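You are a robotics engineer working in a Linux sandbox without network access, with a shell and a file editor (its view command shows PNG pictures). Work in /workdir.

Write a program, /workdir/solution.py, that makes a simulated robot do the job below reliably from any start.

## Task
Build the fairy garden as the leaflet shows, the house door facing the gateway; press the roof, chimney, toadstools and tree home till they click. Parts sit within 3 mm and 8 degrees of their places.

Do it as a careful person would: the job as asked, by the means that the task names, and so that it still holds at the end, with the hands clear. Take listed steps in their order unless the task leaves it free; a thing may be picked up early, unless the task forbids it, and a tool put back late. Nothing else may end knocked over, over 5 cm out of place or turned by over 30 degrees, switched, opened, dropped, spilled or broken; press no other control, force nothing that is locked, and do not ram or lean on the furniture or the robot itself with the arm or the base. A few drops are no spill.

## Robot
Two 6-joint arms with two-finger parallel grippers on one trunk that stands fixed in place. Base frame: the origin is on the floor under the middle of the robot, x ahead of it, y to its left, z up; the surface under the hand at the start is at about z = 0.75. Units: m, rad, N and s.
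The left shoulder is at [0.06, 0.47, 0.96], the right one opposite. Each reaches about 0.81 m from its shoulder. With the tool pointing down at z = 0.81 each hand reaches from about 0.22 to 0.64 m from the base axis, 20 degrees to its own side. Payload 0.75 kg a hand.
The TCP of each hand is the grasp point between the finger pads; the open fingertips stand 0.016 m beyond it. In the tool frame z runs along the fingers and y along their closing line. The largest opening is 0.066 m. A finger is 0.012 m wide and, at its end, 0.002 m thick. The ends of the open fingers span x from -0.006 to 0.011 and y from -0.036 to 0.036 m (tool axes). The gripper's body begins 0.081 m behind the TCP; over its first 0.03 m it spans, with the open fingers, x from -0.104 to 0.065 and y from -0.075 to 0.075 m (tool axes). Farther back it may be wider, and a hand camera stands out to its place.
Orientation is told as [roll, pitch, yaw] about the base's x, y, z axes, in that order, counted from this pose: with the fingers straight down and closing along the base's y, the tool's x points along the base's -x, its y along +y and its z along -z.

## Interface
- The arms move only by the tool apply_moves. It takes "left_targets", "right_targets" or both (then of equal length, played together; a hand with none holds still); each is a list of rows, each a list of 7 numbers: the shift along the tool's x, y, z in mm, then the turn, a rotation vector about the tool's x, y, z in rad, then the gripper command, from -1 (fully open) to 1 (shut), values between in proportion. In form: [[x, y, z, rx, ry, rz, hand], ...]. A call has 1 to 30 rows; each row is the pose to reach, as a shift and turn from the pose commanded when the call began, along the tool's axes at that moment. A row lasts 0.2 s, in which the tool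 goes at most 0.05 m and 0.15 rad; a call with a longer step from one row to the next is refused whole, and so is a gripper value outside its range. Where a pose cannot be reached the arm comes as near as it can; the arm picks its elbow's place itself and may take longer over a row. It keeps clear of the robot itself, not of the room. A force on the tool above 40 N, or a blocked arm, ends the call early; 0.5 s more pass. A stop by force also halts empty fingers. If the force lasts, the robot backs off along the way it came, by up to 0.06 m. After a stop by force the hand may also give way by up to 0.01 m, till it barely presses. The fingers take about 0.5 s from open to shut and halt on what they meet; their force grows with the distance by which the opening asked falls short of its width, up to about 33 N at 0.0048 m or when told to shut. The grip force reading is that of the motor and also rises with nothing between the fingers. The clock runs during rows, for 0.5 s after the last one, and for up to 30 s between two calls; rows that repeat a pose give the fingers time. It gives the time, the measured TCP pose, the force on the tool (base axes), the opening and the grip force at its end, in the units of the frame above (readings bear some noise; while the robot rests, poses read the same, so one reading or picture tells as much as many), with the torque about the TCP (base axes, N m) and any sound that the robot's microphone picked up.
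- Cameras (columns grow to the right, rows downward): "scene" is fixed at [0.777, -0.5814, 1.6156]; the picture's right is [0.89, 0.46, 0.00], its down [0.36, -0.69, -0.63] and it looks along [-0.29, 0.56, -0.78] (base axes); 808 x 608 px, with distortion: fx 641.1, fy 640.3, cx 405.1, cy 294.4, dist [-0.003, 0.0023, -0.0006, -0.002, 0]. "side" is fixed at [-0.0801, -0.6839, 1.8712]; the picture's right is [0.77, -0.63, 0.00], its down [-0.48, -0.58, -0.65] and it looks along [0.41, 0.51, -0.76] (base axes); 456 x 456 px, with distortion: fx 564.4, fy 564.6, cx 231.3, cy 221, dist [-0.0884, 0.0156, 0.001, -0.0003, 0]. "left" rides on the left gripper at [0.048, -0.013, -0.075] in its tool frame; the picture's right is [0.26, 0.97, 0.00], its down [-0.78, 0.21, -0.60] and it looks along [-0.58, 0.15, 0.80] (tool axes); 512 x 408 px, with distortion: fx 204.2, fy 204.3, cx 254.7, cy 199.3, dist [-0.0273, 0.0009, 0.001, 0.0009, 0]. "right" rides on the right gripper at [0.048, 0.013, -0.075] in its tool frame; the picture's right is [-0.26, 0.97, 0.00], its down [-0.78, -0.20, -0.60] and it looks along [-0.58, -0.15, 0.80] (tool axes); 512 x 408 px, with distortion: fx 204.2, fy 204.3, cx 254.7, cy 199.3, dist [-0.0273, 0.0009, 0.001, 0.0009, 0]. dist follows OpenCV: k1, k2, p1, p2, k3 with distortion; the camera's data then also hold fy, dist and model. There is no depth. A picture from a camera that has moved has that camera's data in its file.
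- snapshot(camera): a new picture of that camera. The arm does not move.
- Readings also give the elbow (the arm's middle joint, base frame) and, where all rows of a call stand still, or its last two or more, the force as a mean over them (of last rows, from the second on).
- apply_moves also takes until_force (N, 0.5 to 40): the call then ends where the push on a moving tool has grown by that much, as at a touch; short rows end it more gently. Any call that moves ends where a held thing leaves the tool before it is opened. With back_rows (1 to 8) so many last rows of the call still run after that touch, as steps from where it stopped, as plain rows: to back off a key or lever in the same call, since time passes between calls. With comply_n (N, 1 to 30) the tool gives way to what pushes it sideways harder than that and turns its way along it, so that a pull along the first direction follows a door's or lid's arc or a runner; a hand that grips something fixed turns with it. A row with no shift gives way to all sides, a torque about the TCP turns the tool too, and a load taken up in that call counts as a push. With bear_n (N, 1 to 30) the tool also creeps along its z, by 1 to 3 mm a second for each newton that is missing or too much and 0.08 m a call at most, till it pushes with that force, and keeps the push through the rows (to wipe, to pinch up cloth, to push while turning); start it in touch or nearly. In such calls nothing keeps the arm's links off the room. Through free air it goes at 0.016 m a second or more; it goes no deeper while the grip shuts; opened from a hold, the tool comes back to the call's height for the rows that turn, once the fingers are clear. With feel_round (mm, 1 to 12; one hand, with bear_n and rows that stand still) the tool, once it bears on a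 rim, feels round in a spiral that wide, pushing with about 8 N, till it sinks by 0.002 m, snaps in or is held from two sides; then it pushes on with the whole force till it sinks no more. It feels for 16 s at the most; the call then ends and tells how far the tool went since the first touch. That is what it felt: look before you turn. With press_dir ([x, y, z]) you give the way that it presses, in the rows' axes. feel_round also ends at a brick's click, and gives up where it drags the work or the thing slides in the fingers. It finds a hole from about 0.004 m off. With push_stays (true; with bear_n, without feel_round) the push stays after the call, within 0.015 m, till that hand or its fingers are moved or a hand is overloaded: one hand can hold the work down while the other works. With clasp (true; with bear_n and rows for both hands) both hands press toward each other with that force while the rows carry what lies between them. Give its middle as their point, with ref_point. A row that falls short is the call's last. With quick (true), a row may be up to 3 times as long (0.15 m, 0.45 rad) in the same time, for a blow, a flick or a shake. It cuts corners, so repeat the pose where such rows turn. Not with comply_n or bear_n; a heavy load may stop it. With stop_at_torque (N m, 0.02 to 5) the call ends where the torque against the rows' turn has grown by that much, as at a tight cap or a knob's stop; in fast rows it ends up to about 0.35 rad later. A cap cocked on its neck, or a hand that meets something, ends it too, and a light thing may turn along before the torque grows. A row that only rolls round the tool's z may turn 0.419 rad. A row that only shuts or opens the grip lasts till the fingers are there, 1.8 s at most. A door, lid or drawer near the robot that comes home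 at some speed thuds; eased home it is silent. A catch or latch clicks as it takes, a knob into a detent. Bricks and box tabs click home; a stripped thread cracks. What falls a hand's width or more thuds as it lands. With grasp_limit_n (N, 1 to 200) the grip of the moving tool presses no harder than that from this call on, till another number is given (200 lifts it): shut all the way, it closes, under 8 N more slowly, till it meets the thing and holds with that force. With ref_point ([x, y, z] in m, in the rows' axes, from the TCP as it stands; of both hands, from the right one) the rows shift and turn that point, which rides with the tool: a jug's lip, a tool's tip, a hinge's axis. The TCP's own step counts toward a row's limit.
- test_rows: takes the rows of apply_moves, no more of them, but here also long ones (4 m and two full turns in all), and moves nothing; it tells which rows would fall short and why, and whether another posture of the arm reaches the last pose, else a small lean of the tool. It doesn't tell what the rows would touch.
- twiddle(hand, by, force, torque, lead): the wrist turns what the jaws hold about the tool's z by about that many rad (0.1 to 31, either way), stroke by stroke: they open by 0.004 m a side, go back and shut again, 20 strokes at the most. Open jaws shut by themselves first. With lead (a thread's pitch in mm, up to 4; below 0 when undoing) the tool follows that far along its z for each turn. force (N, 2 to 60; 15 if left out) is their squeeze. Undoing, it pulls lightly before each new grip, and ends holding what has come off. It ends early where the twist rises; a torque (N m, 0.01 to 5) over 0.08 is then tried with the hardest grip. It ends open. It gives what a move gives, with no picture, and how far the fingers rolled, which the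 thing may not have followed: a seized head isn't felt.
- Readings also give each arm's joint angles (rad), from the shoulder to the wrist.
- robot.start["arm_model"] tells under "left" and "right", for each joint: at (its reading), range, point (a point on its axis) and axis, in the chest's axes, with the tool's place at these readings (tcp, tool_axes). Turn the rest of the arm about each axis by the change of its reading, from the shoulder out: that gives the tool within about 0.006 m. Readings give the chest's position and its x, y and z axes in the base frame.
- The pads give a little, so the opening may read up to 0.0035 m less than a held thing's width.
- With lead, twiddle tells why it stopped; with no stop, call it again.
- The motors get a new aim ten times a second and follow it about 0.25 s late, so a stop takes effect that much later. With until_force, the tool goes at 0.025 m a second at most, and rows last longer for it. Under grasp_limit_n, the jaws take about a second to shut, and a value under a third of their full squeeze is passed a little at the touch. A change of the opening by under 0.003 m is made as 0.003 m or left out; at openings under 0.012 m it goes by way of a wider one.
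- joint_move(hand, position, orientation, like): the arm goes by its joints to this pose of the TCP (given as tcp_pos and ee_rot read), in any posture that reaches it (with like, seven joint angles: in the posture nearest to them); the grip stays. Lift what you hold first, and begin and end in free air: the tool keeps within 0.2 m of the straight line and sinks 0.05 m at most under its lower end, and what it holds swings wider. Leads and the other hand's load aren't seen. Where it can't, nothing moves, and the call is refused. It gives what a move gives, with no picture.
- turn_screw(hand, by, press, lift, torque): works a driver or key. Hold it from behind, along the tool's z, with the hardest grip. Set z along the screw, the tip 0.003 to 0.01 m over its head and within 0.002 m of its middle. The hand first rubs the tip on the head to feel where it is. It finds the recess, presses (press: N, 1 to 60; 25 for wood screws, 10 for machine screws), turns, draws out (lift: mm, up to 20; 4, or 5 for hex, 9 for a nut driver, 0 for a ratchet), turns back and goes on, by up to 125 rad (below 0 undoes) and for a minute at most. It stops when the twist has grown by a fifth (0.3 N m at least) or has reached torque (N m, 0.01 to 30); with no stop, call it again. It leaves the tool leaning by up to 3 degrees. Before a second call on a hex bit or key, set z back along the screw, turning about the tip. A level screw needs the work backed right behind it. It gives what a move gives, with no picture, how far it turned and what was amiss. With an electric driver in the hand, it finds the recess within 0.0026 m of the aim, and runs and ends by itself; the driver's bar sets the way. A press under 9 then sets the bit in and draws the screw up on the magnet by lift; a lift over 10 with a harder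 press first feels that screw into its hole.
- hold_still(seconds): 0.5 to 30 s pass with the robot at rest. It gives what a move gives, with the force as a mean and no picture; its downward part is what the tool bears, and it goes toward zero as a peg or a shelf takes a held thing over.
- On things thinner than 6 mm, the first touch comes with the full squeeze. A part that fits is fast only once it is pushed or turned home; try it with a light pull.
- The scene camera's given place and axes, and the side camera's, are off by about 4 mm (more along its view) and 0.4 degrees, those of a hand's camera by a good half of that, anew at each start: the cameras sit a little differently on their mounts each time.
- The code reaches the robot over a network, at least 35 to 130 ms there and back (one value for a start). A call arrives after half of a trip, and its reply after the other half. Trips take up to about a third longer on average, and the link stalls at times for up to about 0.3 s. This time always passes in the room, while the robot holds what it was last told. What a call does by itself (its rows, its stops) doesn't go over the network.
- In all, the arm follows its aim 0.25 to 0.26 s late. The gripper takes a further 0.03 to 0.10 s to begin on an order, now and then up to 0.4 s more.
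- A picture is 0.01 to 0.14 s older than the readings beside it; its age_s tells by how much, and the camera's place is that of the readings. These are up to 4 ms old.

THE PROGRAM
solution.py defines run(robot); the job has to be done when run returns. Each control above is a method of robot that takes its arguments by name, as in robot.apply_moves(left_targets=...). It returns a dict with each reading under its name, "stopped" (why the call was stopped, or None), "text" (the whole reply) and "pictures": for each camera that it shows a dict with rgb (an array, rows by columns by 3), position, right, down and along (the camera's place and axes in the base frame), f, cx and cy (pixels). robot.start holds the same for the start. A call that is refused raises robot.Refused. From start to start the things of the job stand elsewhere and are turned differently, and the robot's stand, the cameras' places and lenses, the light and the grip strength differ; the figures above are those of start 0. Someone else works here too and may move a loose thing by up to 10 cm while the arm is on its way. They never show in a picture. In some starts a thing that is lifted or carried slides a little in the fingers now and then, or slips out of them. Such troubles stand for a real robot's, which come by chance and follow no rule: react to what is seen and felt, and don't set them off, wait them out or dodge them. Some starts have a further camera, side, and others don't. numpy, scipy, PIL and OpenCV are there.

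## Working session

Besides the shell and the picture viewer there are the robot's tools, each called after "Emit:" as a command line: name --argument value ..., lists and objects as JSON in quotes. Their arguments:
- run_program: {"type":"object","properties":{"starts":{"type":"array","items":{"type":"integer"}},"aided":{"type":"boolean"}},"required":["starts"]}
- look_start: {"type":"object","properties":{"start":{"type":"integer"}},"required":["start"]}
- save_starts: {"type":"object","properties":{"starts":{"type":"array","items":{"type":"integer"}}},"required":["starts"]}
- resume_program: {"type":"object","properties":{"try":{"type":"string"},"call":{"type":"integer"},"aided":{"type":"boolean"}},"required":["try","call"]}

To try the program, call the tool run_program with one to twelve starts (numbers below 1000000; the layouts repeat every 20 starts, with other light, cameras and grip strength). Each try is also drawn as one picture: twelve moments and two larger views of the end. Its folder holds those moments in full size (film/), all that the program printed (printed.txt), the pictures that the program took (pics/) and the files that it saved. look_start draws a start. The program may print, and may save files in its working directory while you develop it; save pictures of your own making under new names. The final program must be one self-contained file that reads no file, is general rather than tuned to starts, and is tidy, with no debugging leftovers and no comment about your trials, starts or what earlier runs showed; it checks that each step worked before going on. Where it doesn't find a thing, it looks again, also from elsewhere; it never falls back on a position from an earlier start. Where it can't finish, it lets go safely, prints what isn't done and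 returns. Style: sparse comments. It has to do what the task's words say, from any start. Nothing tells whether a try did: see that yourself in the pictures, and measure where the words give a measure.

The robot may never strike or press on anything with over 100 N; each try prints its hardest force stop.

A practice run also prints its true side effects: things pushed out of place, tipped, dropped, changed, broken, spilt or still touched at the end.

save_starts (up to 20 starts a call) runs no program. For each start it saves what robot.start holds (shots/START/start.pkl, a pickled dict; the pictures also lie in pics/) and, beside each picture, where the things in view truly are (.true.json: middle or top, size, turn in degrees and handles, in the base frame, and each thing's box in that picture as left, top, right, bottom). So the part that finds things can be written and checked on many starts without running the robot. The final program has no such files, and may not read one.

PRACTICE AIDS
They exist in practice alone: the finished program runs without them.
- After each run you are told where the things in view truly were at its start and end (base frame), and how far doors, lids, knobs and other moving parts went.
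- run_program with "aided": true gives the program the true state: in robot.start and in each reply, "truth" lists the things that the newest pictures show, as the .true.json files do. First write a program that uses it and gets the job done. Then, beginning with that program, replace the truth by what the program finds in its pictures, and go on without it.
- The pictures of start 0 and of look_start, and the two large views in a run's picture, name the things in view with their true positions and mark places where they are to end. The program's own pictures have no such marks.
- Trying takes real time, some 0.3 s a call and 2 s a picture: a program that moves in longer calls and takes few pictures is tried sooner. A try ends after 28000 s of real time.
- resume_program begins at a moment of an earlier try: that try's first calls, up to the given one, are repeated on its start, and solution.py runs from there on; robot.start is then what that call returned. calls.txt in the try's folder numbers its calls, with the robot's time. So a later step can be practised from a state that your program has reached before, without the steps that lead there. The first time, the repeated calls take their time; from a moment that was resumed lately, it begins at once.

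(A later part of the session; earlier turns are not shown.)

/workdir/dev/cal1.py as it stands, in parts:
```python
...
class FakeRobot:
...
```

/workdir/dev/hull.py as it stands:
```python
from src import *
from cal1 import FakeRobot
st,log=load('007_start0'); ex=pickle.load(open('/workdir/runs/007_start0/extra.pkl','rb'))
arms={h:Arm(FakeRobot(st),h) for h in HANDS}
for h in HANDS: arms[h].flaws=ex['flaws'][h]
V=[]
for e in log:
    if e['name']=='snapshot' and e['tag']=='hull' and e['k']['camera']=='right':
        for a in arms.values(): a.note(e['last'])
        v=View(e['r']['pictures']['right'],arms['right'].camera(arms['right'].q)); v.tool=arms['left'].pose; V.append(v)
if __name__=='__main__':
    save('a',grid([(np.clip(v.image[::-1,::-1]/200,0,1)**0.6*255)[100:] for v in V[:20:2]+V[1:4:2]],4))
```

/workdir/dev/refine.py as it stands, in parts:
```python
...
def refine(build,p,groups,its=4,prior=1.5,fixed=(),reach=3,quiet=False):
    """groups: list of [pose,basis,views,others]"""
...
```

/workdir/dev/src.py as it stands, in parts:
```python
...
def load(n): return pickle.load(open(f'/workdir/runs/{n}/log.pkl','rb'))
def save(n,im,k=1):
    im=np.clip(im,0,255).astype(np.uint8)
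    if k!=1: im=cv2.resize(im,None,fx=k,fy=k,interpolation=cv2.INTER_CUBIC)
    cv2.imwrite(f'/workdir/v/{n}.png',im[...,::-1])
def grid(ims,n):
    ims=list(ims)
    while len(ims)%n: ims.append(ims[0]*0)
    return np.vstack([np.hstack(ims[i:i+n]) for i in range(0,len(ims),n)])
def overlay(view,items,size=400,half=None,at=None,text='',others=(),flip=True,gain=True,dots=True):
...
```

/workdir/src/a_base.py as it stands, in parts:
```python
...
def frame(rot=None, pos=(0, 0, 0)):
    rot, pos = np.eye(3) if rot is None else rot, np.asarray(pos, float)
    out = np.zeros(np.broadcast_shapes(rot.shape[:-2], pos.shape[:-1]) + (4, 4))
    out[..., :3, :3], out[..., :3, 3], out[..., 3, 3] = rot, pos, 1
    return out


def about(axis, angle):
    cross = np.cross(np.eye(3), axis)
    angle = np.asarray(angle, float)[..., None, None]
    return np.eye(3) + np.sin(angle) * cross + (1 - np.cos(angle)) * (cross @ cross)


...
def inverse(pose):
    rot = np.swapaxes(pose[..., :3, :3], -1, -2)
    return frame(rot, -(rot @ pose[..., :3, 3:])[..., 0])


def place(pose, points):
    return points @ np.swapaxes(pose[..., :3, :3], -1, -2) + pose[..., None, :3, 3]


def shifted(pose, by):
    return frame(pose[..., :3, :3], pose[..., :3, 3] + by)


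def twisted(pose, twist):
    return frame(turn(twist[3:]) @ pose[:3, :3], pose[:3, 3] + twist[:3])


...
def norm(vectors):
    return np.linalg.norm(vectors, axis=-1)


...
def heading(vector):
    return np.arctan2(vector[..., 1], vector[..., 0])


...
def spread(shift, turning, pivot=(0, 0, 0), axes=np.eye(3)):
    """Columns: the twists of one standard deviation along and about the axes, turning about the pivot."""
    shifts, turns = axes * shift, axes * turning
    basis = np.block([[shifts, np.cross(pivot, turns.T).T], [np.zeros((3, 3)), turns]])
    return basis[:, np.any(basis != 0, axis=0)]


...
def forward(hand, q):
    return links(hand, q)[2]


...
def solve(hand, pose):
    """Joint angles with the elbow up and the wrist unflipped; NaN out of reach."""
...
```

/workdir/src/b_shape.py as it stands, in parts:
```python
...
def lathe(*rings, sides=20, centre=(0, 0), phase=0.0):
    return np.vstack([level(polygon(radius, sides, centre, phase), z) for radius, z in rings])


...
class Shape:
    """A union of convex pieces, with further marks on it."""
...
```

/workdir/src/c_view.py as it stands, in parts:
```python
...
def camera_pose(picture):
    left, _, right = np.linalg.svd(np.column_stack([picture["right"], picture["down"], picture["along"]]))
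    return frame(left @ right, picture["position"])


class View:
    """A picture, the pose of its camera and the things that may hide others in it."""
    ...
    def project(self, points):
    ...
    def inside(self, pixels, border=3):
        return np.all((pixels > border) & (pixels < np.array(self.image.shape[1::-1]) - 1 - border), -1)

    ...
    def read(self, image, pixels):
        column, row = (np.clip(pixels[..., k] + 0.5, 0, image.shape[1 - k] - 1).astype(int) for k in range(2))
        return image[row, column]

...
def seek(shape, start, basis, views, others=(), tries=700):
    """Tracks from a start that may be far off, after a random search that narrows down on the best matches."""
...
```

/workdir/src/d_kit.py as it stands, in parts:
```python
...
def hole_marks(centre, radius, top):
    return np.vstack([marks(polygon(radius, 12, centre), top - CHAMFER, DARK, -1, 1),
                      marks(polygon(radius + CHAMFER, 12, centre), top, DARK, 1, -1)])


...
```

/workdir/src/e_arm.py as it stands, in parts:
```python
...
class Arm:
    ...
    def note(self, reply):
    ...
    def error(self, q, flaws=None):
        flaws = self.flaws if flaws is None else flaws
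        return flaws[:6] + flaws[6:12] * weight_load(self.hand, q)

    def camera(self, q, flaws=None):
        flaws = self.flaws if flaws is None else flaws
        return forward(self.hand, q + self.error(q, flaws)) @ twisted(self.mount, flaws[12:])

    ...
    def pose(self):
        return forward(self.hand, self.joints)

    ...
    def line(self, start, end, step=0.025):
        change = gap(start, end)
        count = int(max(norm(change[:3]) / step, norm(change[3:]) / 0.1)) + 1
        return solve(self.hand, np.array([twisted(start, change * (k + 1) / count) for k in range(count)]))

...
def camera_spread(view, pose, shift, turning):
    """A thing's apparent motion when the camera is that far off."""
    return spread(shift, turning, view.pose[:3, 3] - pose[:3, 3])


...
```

View /workdir/v/a.png

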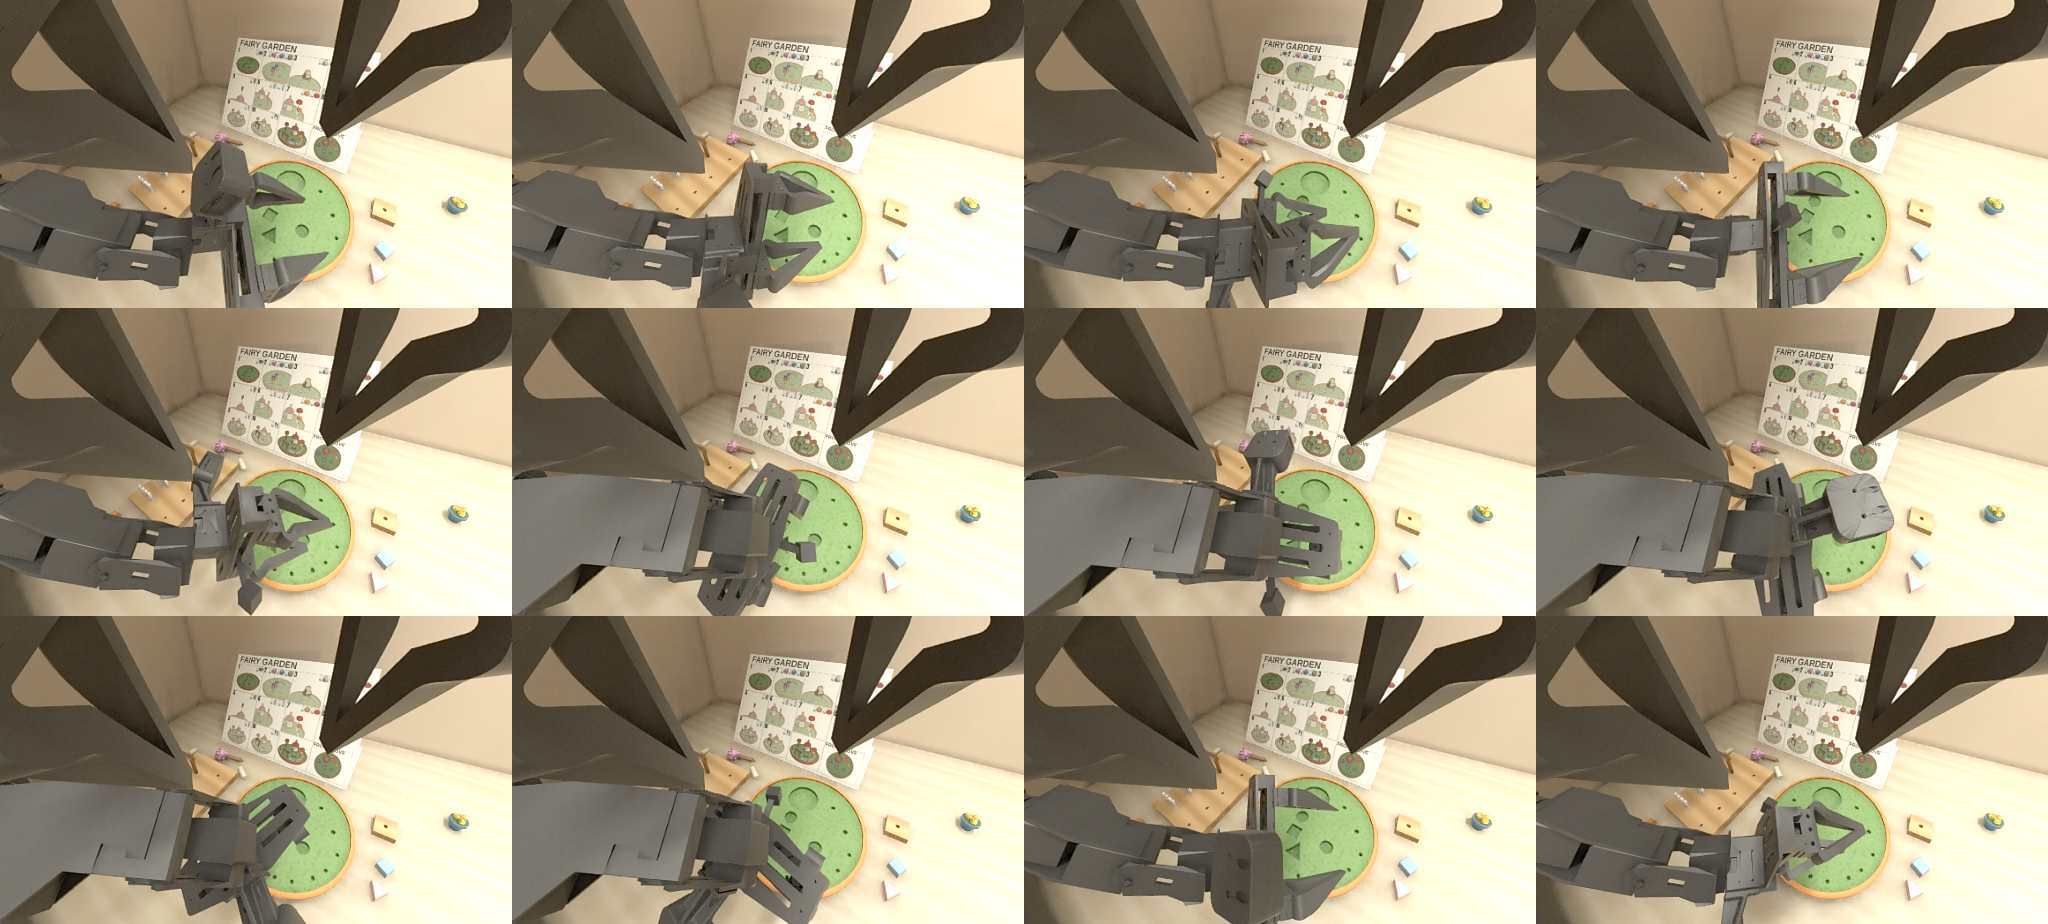

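```bash
cd /workdir/dev; cat > t.py <<'E'
from hull import *
g=[np.arange(-120,85,1.5),np.arange(-90,91,1.5),np.arange(-230,25,1.5)]
P=np.stack(np.meshgrid(*g,indexing='ij'),-1).reshape(-1,3).astype(np.float32)*MM
S=ex['S'][0]; VS=[]; corr=None
for e in log:
    if e['name']=='snapshot' and e['k']['camera']=='scene':
        p=e['r']['pictures']['scene']; v=View(p,camera_pose(p))
        if corr is None: f=seek(SAUCER,S,camera_spread(v,S,0.004,0.007),[v]); corr=S@inverse(f.pose); print(f.score,gap(S,f.pose)*1000); bg=v.image; continue
        arms['left'].note(e['last']); v.pose=corr@v.pose; v.tool=arms['left'].pose; VS.append(v)
cnt=np.zeros(len(P),np.uint8); idx=np.arange(len(P))
for v in V+VS:
    im=cv2.GaussianBlur(v.image,(0,0),0.6); free=(im[...,0]>135)|((im[...,1]>im[...,2]*1.5+8)&(im.max(2)>55))
    uv=v.project(place(v.tool,P[idx])); cnt[idx]+=(v.read(free,uv)&v.inside(uv)).astype(np.uint8); idx=idx[cnt[idx]<2]
O=(cnt<2).reshape([len(a) for a in g]); np.save('hull.npy',O)
def show(A,ga,gb,name):
    k=4; im=cv2.resize(np.repeat((255-np.clip(A*6+60*(A>0),0,255)).astype(np.uint8)[...,None],3,2),None,fx=k,fy=k,interpolation=0)
    for t in range(-220,100,20):
        y=int((t-ga[0])/1.5*k+2); x=int((t-gb[0])/1.5*k+2); cv2.line(im,(0,y),(2000,y),(255,120,120)); cv2.line(im,(x,0),(x,2000),(255,120,120)); cv2.putText(im,str(t),(0,y-2),0,0.4,(0,0,255),1,16); cv2.putText(im,str(t),(x+2,10),0,0.4,(0,0,255),1,16)
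    return im
a=show(O.sum(1).T,g[2],g[0],''); b=show(O.sum(0).T,g[2],g[1],''); c=show(O[:,:,g[2]>-125].sum(2),g[0],g[1],''); c=np.vstack([c,np.full((a.shape[0]-c.shape[0],c.shape[1],3),255,np.uint8)])
save('a',np.hstack([a,b,c]))
E
python t.py
```

```text
0.9429736308233153 [ 0.65 -1.73  5.33  3.97 -1.56  6.94]
```

View /workdir/v/a.png

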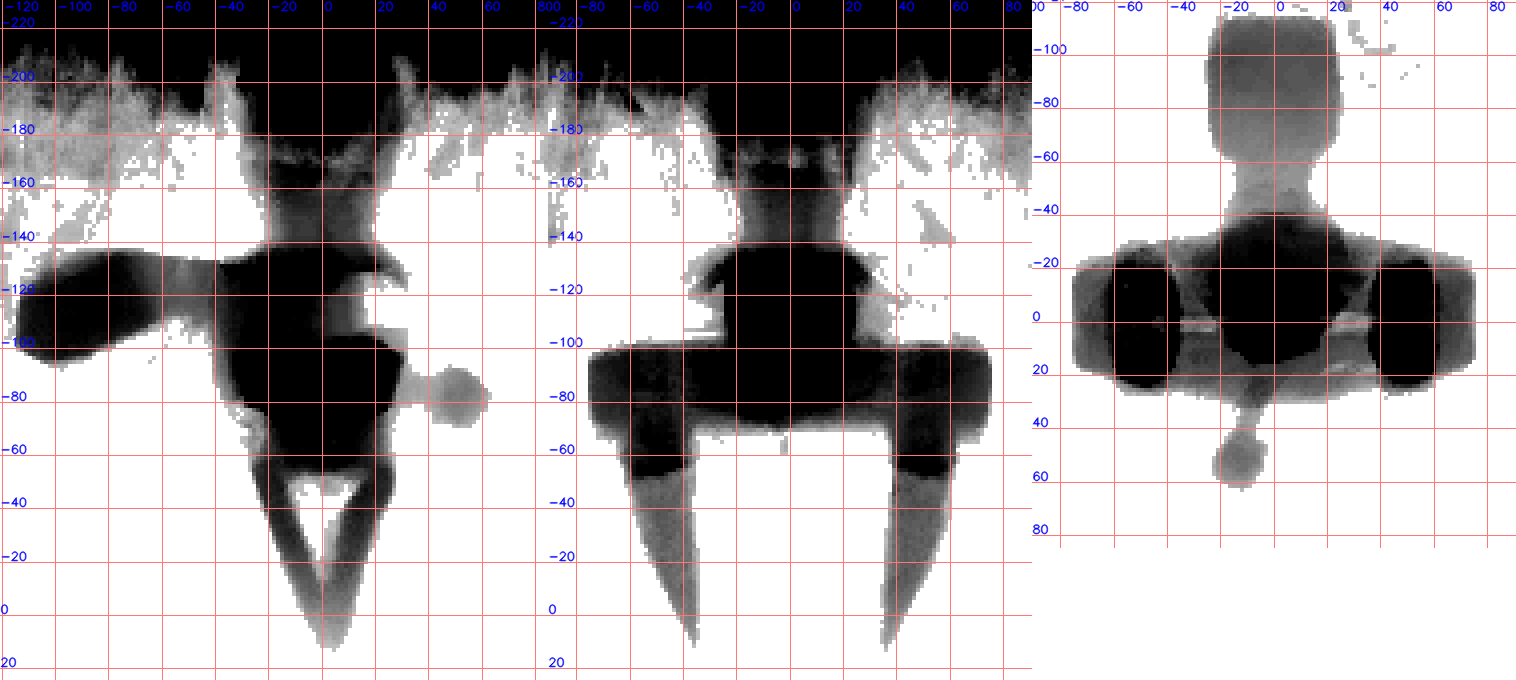

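```bash
cd /workdir/dev; cat > t.py <<'E'
from src import *
from cal1 import FakeRobot
from refine import refine
def finger(p,side):
    pts=[]
    for k in ('r0','r1','r2','r3'):
        z,x0,x1,y0,y1=p[k]; pts.append(box((x0,x1),(side*y0,side*y1),(z,)))
    return np.vstack(pts)
p=dict(r0=[15.5,-3.5,8.5,0,2],r1=[0,-9,13,0.5,10],r2=[-25,-17,20,2,23],r3=[-52,-25,27,4,29])
p={k:np.array(v,float) for k,v in p.items()}
ims=[]
def views(run,cal,pred):
    st,log=load(run); ex=pickle.load(open(f'/workdir/runs/{cal}/extra.pkl','rb')); st2,_=load(cal)
    for e in log:
        if e['name']=='snapshot' and e['k']['camera'] in HANDS and pred(e):
            h=e['k']['camera']; a=Arm(FakeRobot(st2),h); a.flaws=ex['flaws'][h]; v=View(e['r']['pictures'][h],twisted(a.mount,a.flaws[12:])); v.w=e['last'][h+'_width']; yield v
W=list(views('005_start0','007_start0',lambda e:True)); print([v.w for v in W])
for i in (0,1,2): W+=list(views(f'007_start{i}',f'007_start{i}',lambda e:e['tag']=='cal'))[2::6]
for v in W[2:6:2]+W[-6:]:
    ims.append(overlay(v,[(Shape([finger(p,s)]),frame(pos=(0,s*v.w/2,0))) for s in(1,-1)],450,110,np.array([255,190]),str(v.w)))
save('a',grid(ims,4))
E
python t.py
```

```text
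[0.0661, 0.0499, 0.0331, 0.0229, 0.013, 0.0, 0.0658, 0.0658, 0.0658, 0.0568, 0.0661, 0.0568, 0.0661, 0.0661, 0.0661, 0.0661, 0.0394, 0.0661, 0.0394, 0.0661, 0.0661, 0.0661]
```

View /workdir/v/a.png

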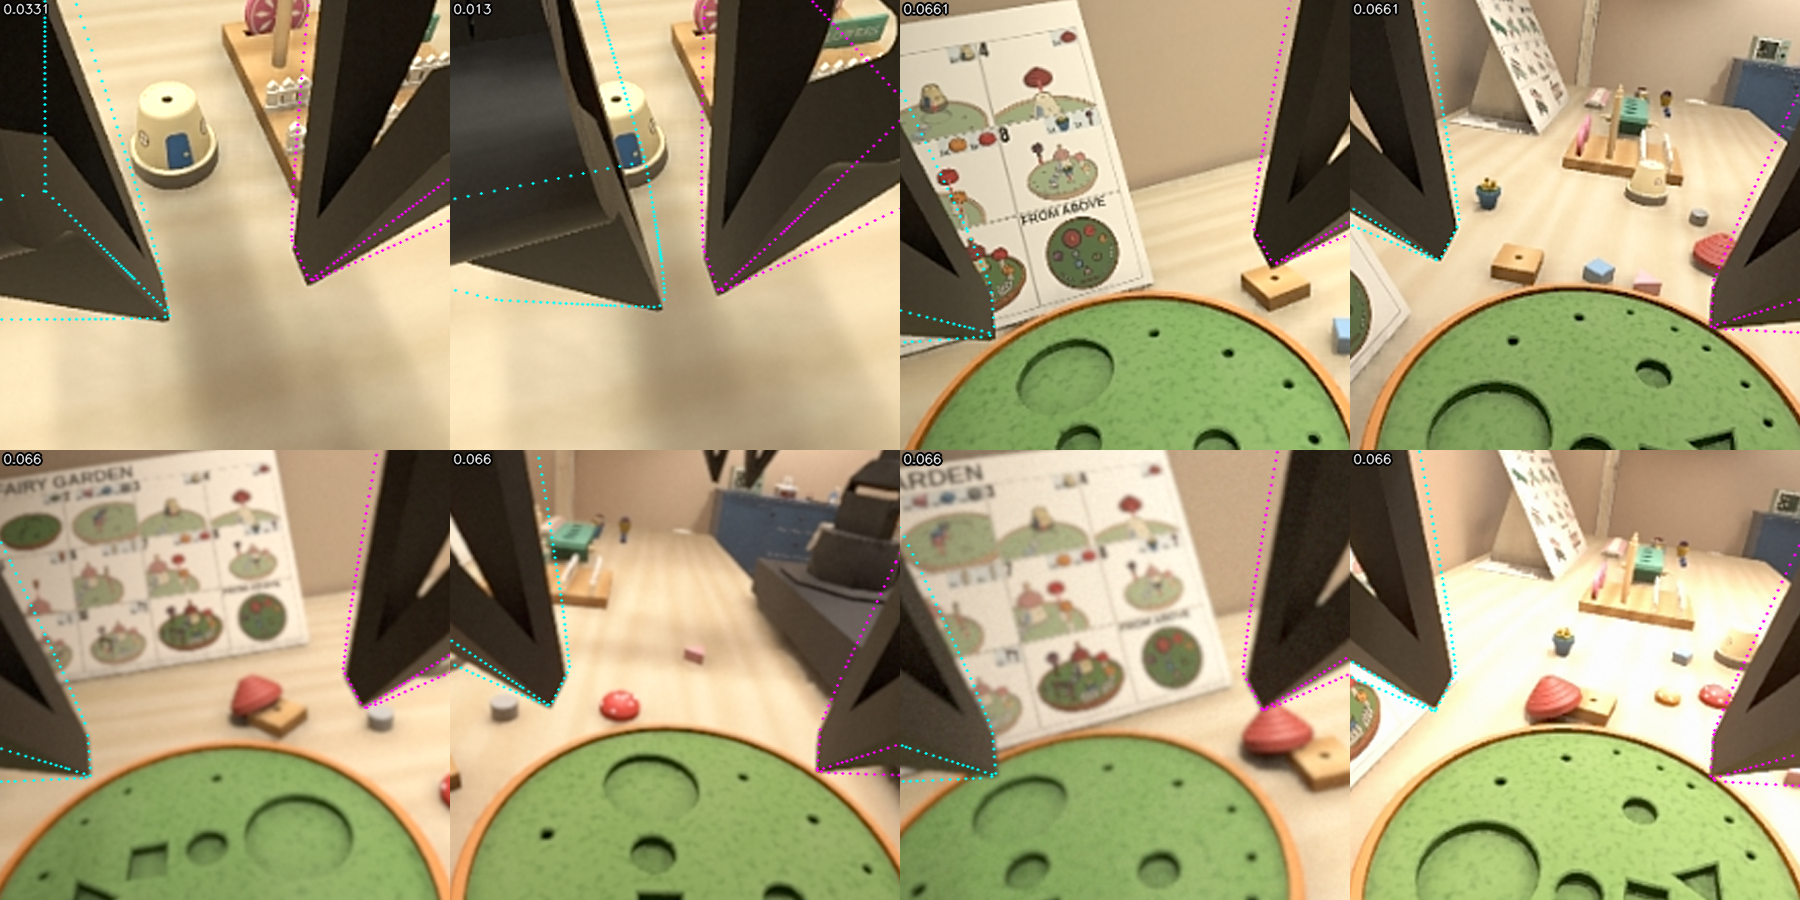

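```bash
cd /workdir/dev; cat >> t.py <<'E'
p=dict(r0=[15.5,-3.5,8.5,0,2],r1=[-10,-11,15,1.5,14],r3=[-45,-22,26,3.5,26])
def finger(p,side): return np.vstack([box(p[k][1:3],side*p[k][3:],p[k][:1]) for k in p])
G=[]
for v in W[:6]+W[-6:]:
    for s in (1,-1):
        u=View.__new__(View); u.__dict__.update(v.__dict__); u.pose=frame(np.diag([1.,s,1]))@v.pose; G.append([frame(pos=(0,v.w/2,0)),spread(0.0004,0),[u],()])
p,F=refine(lambda p:Shape([finger(p,1)]),p,G,6,fixed=[('r1',0),('r3',0)],prior=3,reach=5)
E
python t.py | tail -2
cat > parts0.py <<'E'
from src import *
from cal1 import FakeRobot
def views(run,cal):
    st,log=load(run); ex=pickle.load(open(f'/workdir/runs/{cal}/extra.pkl','rb')); st2,_=load(cal); truth=st.get('truth')
    for i,e in enumerate(log):
        if e['name']=='snapshot' and e['k']['camera'] in HANDS:
            h=e['k']['camera']; a=Arm(FakeRobot(st2),h); a.flaws=ex['flaws'][h]; p=e['r']['pictures'][h]; q=solve(h,camera_pose(p)@inverse(a.mount))
            if q[4]<0.05 or np.isnan(q).any(): continue
            v=View(p,a.camera(q)); v.w=e['last'][h+'_width']; v.tool=forward(h,q+a.error(q)); v.truth=e['r']['truth']; v.tag=e['tag']; v.id=(run,i); yield v
W=[*views('005_start0','007_start0'),*views('006_start0','007_start0'),*views('007_start1','007_start1')]
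def crops(name,n=6,size=300):
    C=[]
    for v in W:
        for t in v.truth:
            if t['name']==name:
                c=np.array(t['centre']); uv=v.project(c); d=norm(c-v.pose[:3,3])
                if v.inside(uv,25) and d<0.2: C.append((d,v,uv,max(t['size'])*0.75/((c-v.pose[:3,3])@v.pose[:3,2])*204))
    C.sort(key=lambda c:c[0]); C=C[::max(1,len(C)//n)][:n]
    return [overlay(v,[],size,h*1.15,uv,f'{name} {v.id}') for d,v,uv,h in C]+[np.zeros((size,size,3),np.uint8)]*(n-len(C))
if __name__=='__main__':
    save('a',grid(sum([crops(n) for n in sys.argv[1:]],[]),6))
E
python parts0.py "pot house" "house roof" "little flower pot" "red toadstool cap" "three-sided stepping stone"
```

```text
rms 0.975 score 0.483 step 1.48
r0 13.44 0.72 8.89 0.78 -1.15; r1 -10.00 -9.08? 12.74 2.00? 14.38?; r3 -45.00 -18.04 24.87 3.35 23.22
```

View /workdir/v/a.png

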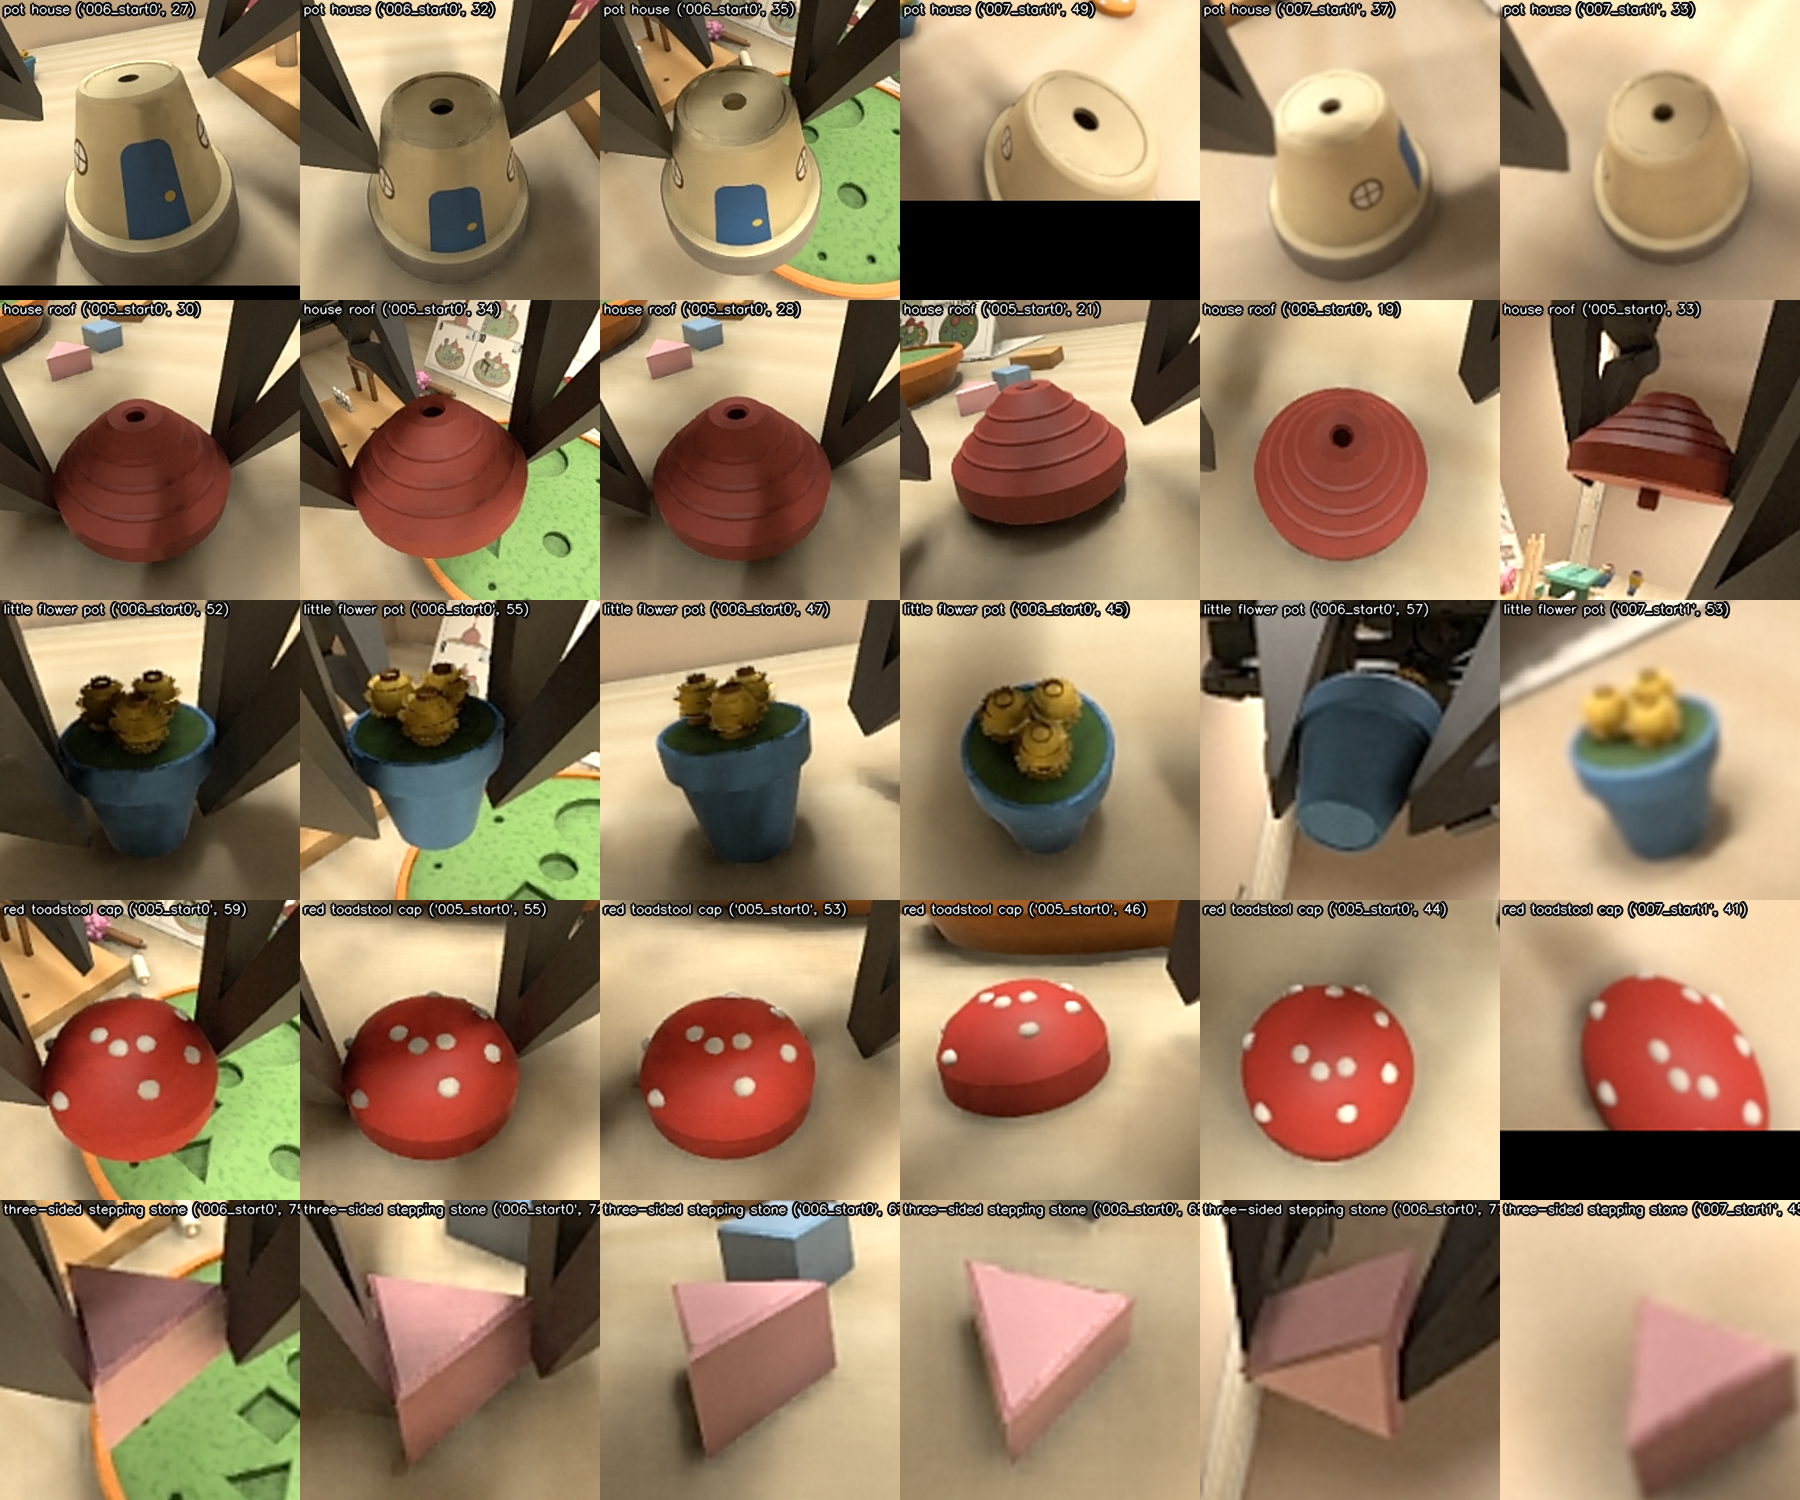

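```bash
cd /workdir/dev; python parts0.py "tall stalk" "short stalk" "chimney" "fence panel" "garden gateway"
```

```text
(no output)
```

View /workdir/v/a.png

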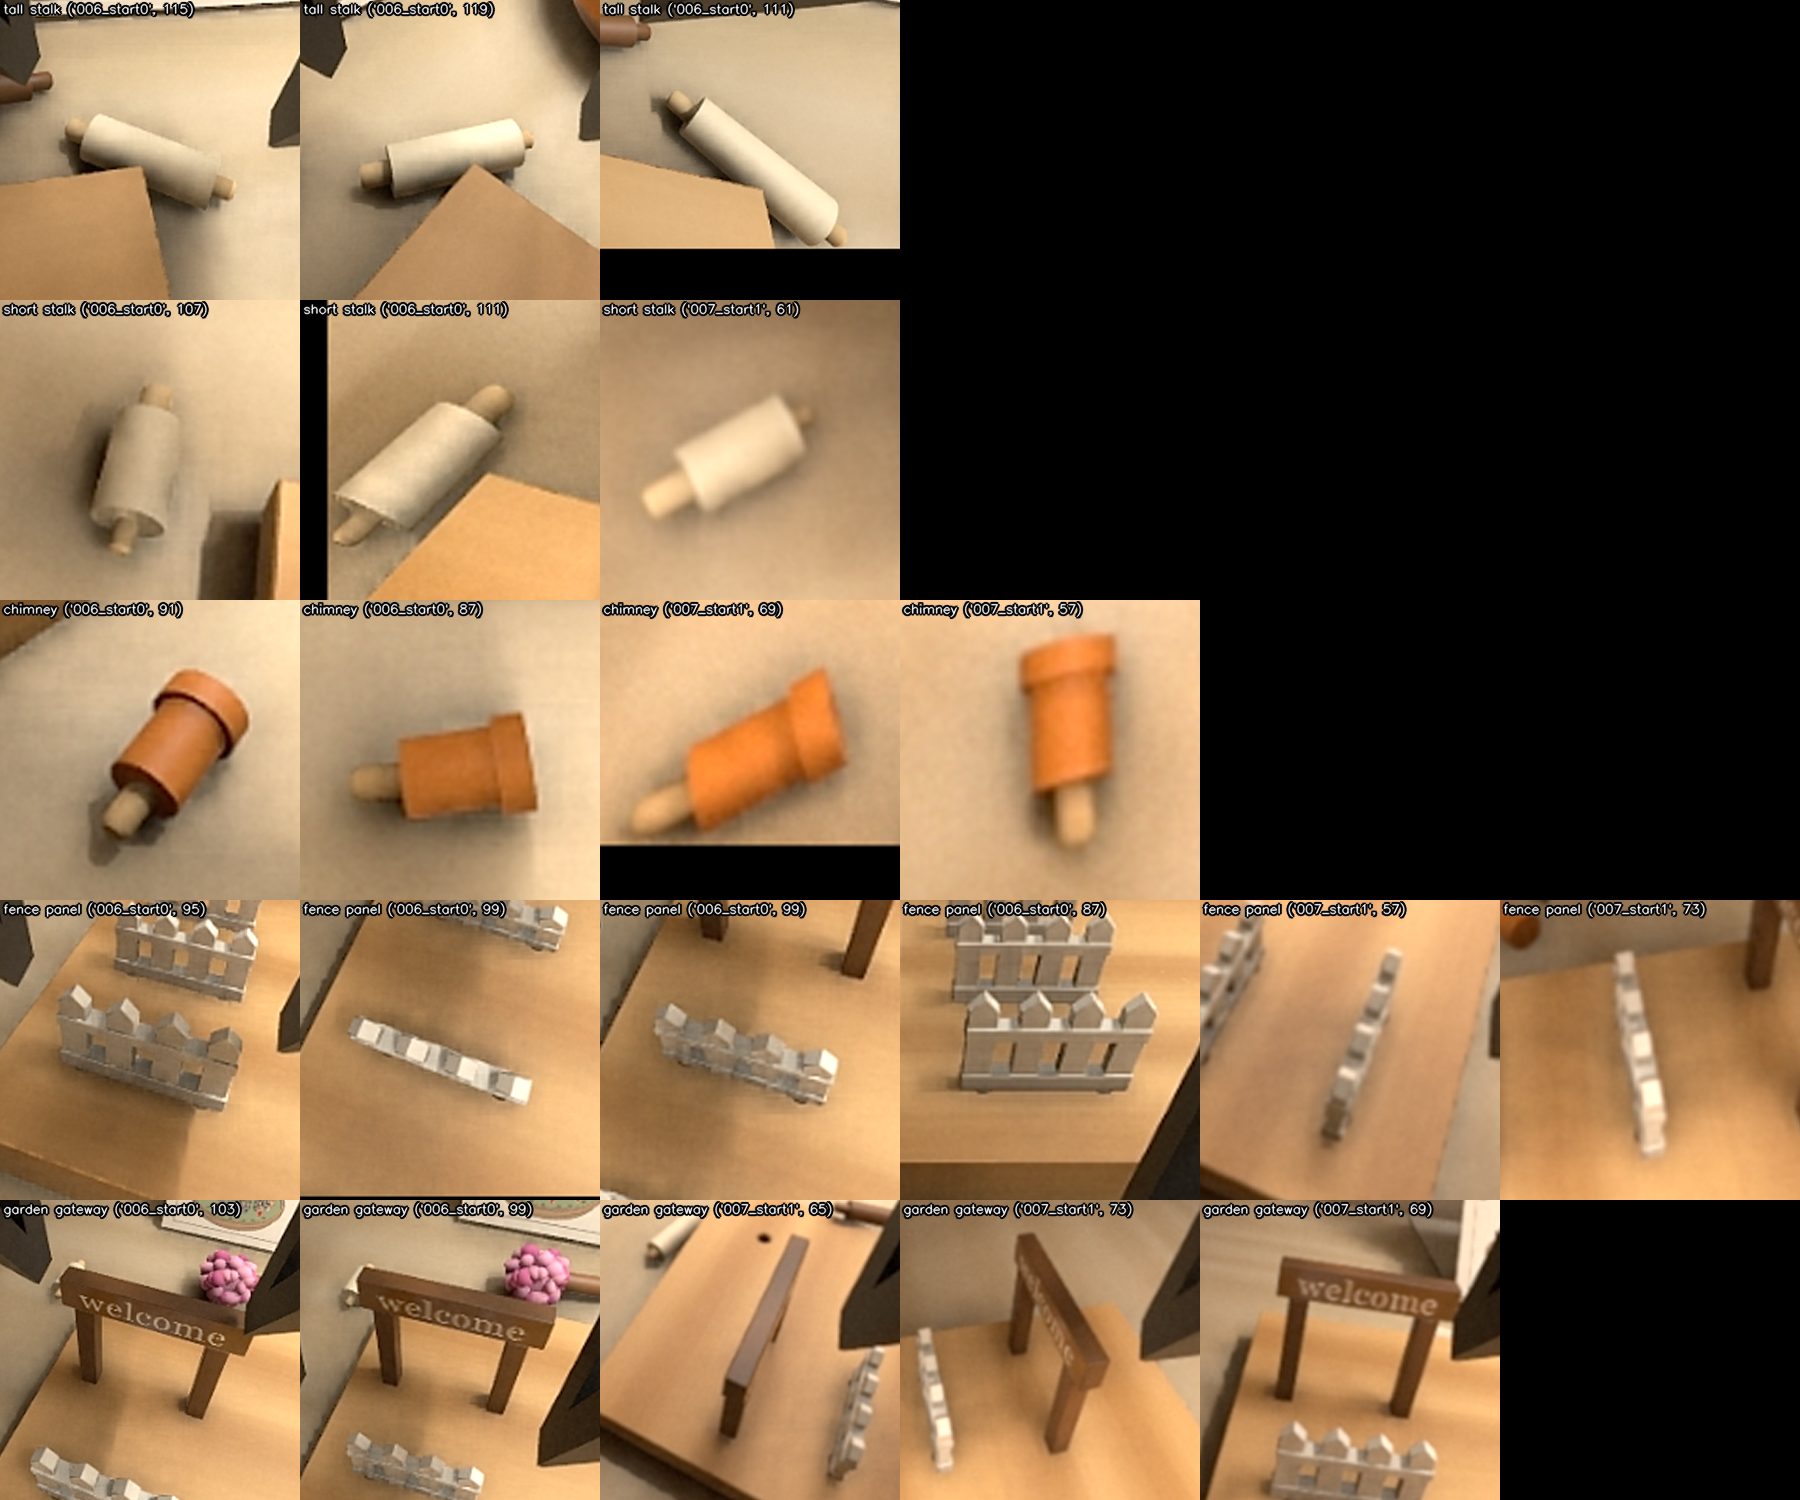

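```bash
cd /workdir/dev; cat > parts1.py <<'E'
from parts0 import *
from refine import refine
def fingers(v):
    F=Shape([np.vstack([box(x,y,(z,)) for z,x,y in((15,(-3,8.5),(0.3,2)),(-10,(-9.5,13),(1.8,14.5)),(-48,(-19,26),(3.6,25)),(-72,(-20,24),(4,28)))])])
    return [(F,v.tool@frame(np.diag([1.,s,1]),(0,s*v.w/2,0))) for s in(1,-1)]
for v in W: v.screens=fingers(v)
def L(a,n=24): return lathe(*np.reshape(a,(-1,2)),sides=n)
def picket(x,w,t,z0,z1,z2): return np.vstack([box((x-w,x+w),(-t,t),(z0,z1)),box((x,),(-t,t),(z2,))])
M={
'pot house':(lambda p:Shape([L([p['a'][0],0,*p['a'],*p['b']]),L([p['c'][0],p['b'][1],*p['d'],*p['e']])],[hole_marks((0,0),p['h'][0],p['e'][1]+p['h'][1])]),dict(a=[32,11],b=[31,12],c=[28],d=[21.7,53],e=[20.5,54],h=[3.8,0.5]),54),
'house roof':(lambda p:Shape([L([3.3,0,3.5,p['a'][1]]),L([*p['a'],*p['b'],*p['c']])],[hole_marks((0,0),p['h'][0],p['c'][1]+p['h'][1])]),dict(a=[29,7],b=[29,15],c=[7,37],h=[3.2,0.5]),37),
'little flower pot':(lambda p:Shape([L([p['a'][0],0,*p['b']]),L([p['c'][0],p['b'][1],*p['d']])]),dict(a=[10.5],b=[14,22],c=[16],d=[16,28]),38),
'red toadstool cap':(lambda p:Shape([L([p['a'][0],0,*p['b'],*p['c'],*p['d'],*p['e']])]),dict(a=[20],b=[20,7],c=[16,13],d=[10,18],e=[3,20]),21),
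'orange toadstool cap':(lambda p:Shape([L([p['a'][0],0,*p['b'],*p['c'],*p['d'],*p['e']])]),dict(a=[15],b=[15,7],c=[12,11],d=[7.5,14.5],e=[2.3,16]),17),
'round stepping stone':(lambda p:Shape([L([p['a'][0],0,*p['a']])]),dict(a=[12,16.5]),17),
'square stepping stone':(lambda p:Shape([lathe((p['a'][0],0),p['a'],sides=4,phase=np.pi/4)]),dict(a=[15.55,16.5]),17),
'three-sided stepping stone':(lambda p:Shape([lathe((p['a'][0],0),p['a'],sides=3,phase=np.pi/2)]),dict(a=[16.4,16.5]),17),
'chimney':(lambda p:Shape([L([2,0,p['a'][0],1.5,*p['a']],12),L([p['b'][0],p['a'][1],*p['b']],16),L([p['c'][0],p['b'][1],*p['c']],16)]),dict(a=[3,7],b=[6.2,22],c=[7.5,27]),27),
'tall stalk':(lambda p:Shape([L([2.5,0,p['a'][0],1.5,*p['a']],12),L([p['b'][0],p['a'][1],*p['c']],16),L([p['d'][0],p['c'][1],p['d'][0],p['d'][1]-1.2,1.6,p['d'][1]],12)]),dict(a=[3.5,8],b=[7.5],c=[7.5,48],d=[2.5,54]),54),
'short stalk':(lambda p:Shape([L([2.5,0,p['a'][0],1.5,*p['a']],12),L([p['b'][0],p['a'][1],*p['c']],16),L([p['d'][0],p['c'][1],p['d'][0],p['d'][1]-1.2,1.6,p['d'][1]],12)]),dict(a=[3.5,8],b=[7.5],c=[7.5,31],d=[2.5,37]),37),
'fence panel':(lambda p:Shape([picket(x*p['a'][0],p['a'][1],p['a'][2],p['r'][0],*p['t']) for x in(-1.5,-.5,.5,1.5)]+[box((-p['w'][0],p['w'][0]),(-p['w'][1],p['w'][1]),z) for z in(p['r'][:2],p['r'][2:])]),dict(a=[14,4,2.5],t=[32,36],r=[8,12,24,28],w=[25,3]),36),
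'garden gateway':(lambda p:Shape([box((x-p['a'][0],x+p['a'][0]),(-p['a'][1],p['a'][1]),(p['a'][2],p['b'][2])) for x in(-25,25)]+[box((-p['b'][0],p['b'][0]),(-p['b'][1],p['b'][1]),p['b'][2:])]),dict(a=[4,4,8],b=[34,4,58,72]),72)}
def groups(name,S,h):
    G={}
    for v in W:
        for t in v.truth:
            if t['name']==name:
                c=np.array(t['centre']); d=norm(c-v.pose[:3,3])
                if v.inside(v.project(c),15) and d<0.27 and t['foot_top_z'][0]<0.765: G.setdefault((v.id[0],*t['centre'],t['yaw'],t['tilt']),[]).append(v)
    out=[]
    for (run,x,y,z,yaw,tilt),vs in G.items():
        best=None; lying=tilt>60
        for k in (range(8) if lying else range(4) if tilt>5 else range(2) if 'three' in name else [0]):
            R=about(Z,np.radians(yaw)+k*(np.pi/4 if lying else np.pi/2 if tilt>5 else np.pi))@about(Y,np.radians(tilt)); P=frame(R,np.array([x,y,z])-R[:,2]*h/2000)
            if 'three' in name: P=shifted(P,-R[:,1]*0.004)
            B=spread(np.array([.003,.003,.0007]),np.array([0.003,0.003,0.6 if lying else 0.05]) if not 5<tilt<60 else 0.5,R[:,2]*h/2000); f=seek(S,P,B,vs)
            if best is None or f.score>best.score: best=f
        R=best.pose[:3,:3]; out.append([best.pose,spread(np.array([.002,.002,.0006]),np.array([0.003,0.003,0.05]) if not 5<tilt<60 else 0.1,R[:,2]*h/2000),vs,()])
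        if lying: print('  lying yaw',yaw,'axis heading',np.degrees(heading(R[:,2])).round(),best.score.round(2))
    return out
if __name__=='__main__':
    ims=[]
    for name in M:
        if len(sys.argv)>1 and not any(a in name for a in sys.argv[1:]): continue
        build,p,h=M[name]; G=groups(name,build({k:np.array(v,float) for k,v in p.items()}),h); print(name,[len(g[2]) for g in G])
        p,F=refine(build,p,G,4,prior=1.0,quiet=True); print('  ',[f.score.round(2) for f in F],[((f.pose[2,3]-0.75)*1000).round(1) for f in F]); S=build(p)
        C=sorted([(norm(v.pose[:3,3]-f.pose[:3,3]),i,v,f) for g,f in zip(G,F) for i,v in enumerate(g[2])],key=lambda c:c[:2])
        ims+=[overlay(v,[(S,f.pose)],300,text=name) for d,i,v,f in C[:3:2]]
    save('a',grid(ims,6))
E
time python parts1.py
```

```text
pot house [2, 1, 5]
a 31.37 12.48; b 31.03 12.71; c 27.70; d 21.20 51.90; e 20.46 53.27; h 3.41 0.52
   [np.float64(0.47), np.float64(0.54), np.float64(0.36)] [np.float64(-2.9), np.float64(-4.9), np.float64(-1.1)]
house roof [3, 1, 2, 3, 2]
a 28.90 6.73; b 29.20 15.00; c 7.98 36.55; h 2.86 0.05
   [np.float64(0.63), np.float64(0.8), np.float64(0.77), np.float64(0.77), np.float64(0.78)] [np.float64(-0.1), np.float64(0.2), np.float64(-0.9), np.float64(-1.6), np.float64(5.7)]
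little flower pot [2, 1, 4]
a 9.06; b 14.59 21.11; c 15.99; d 15.43 27.46
   [np.float64(0.72), np.float64(0.68), np.float64(0.56)] [np.float64(-1.6), np.float64(-2.0), np.float64(-1.0)]
red toadstool cap [3, 1, 3, 2]
a 19.60; b 19.78 7.51; c 17.22 12.78; d 10.23? 17.94; e 2.99? 19.99?
   [np.float64(0.7), np.float64(0.91), np.float64(0.92), np.float64(0.82)] [np.float64(1.9), np.float64(2.1), np.float64(0.3), np.float64(0.7)]
orange toadstool cap [2, 2, 1, 2]
a 14.72; b 14.75 6.86; c 13.24 10.56; d 8.10? 15.18?; e 2.30? 16.00?
   [np.float64(0.56), np.float64(0.61), np.float64(0.87), np.float64(0.7)] [np.float64(0.7), np.float64(3.5), np.float64(1.9), np.float64(-0.4)]
round stepping stone [9, 3, 3]
a 11.95 15.88Traceback (most recent call last):
  File "/workdir/dev/parts1.py", line 46, in <module>
    p,F=refine(build,p,G,4,prior=1.0,quiet=True); print('  ',[f.score.round(2) for f in F],[((f.pose[2,3]-0.75)*1000).round(1) for f in F]); S=build(p)
                                                              ^^^^^^^^^^^^^
AttributeError: 'float' object has no attribute 'round'

real	0m6.211s
user	0m5.891s
sys	0m0.374s
```

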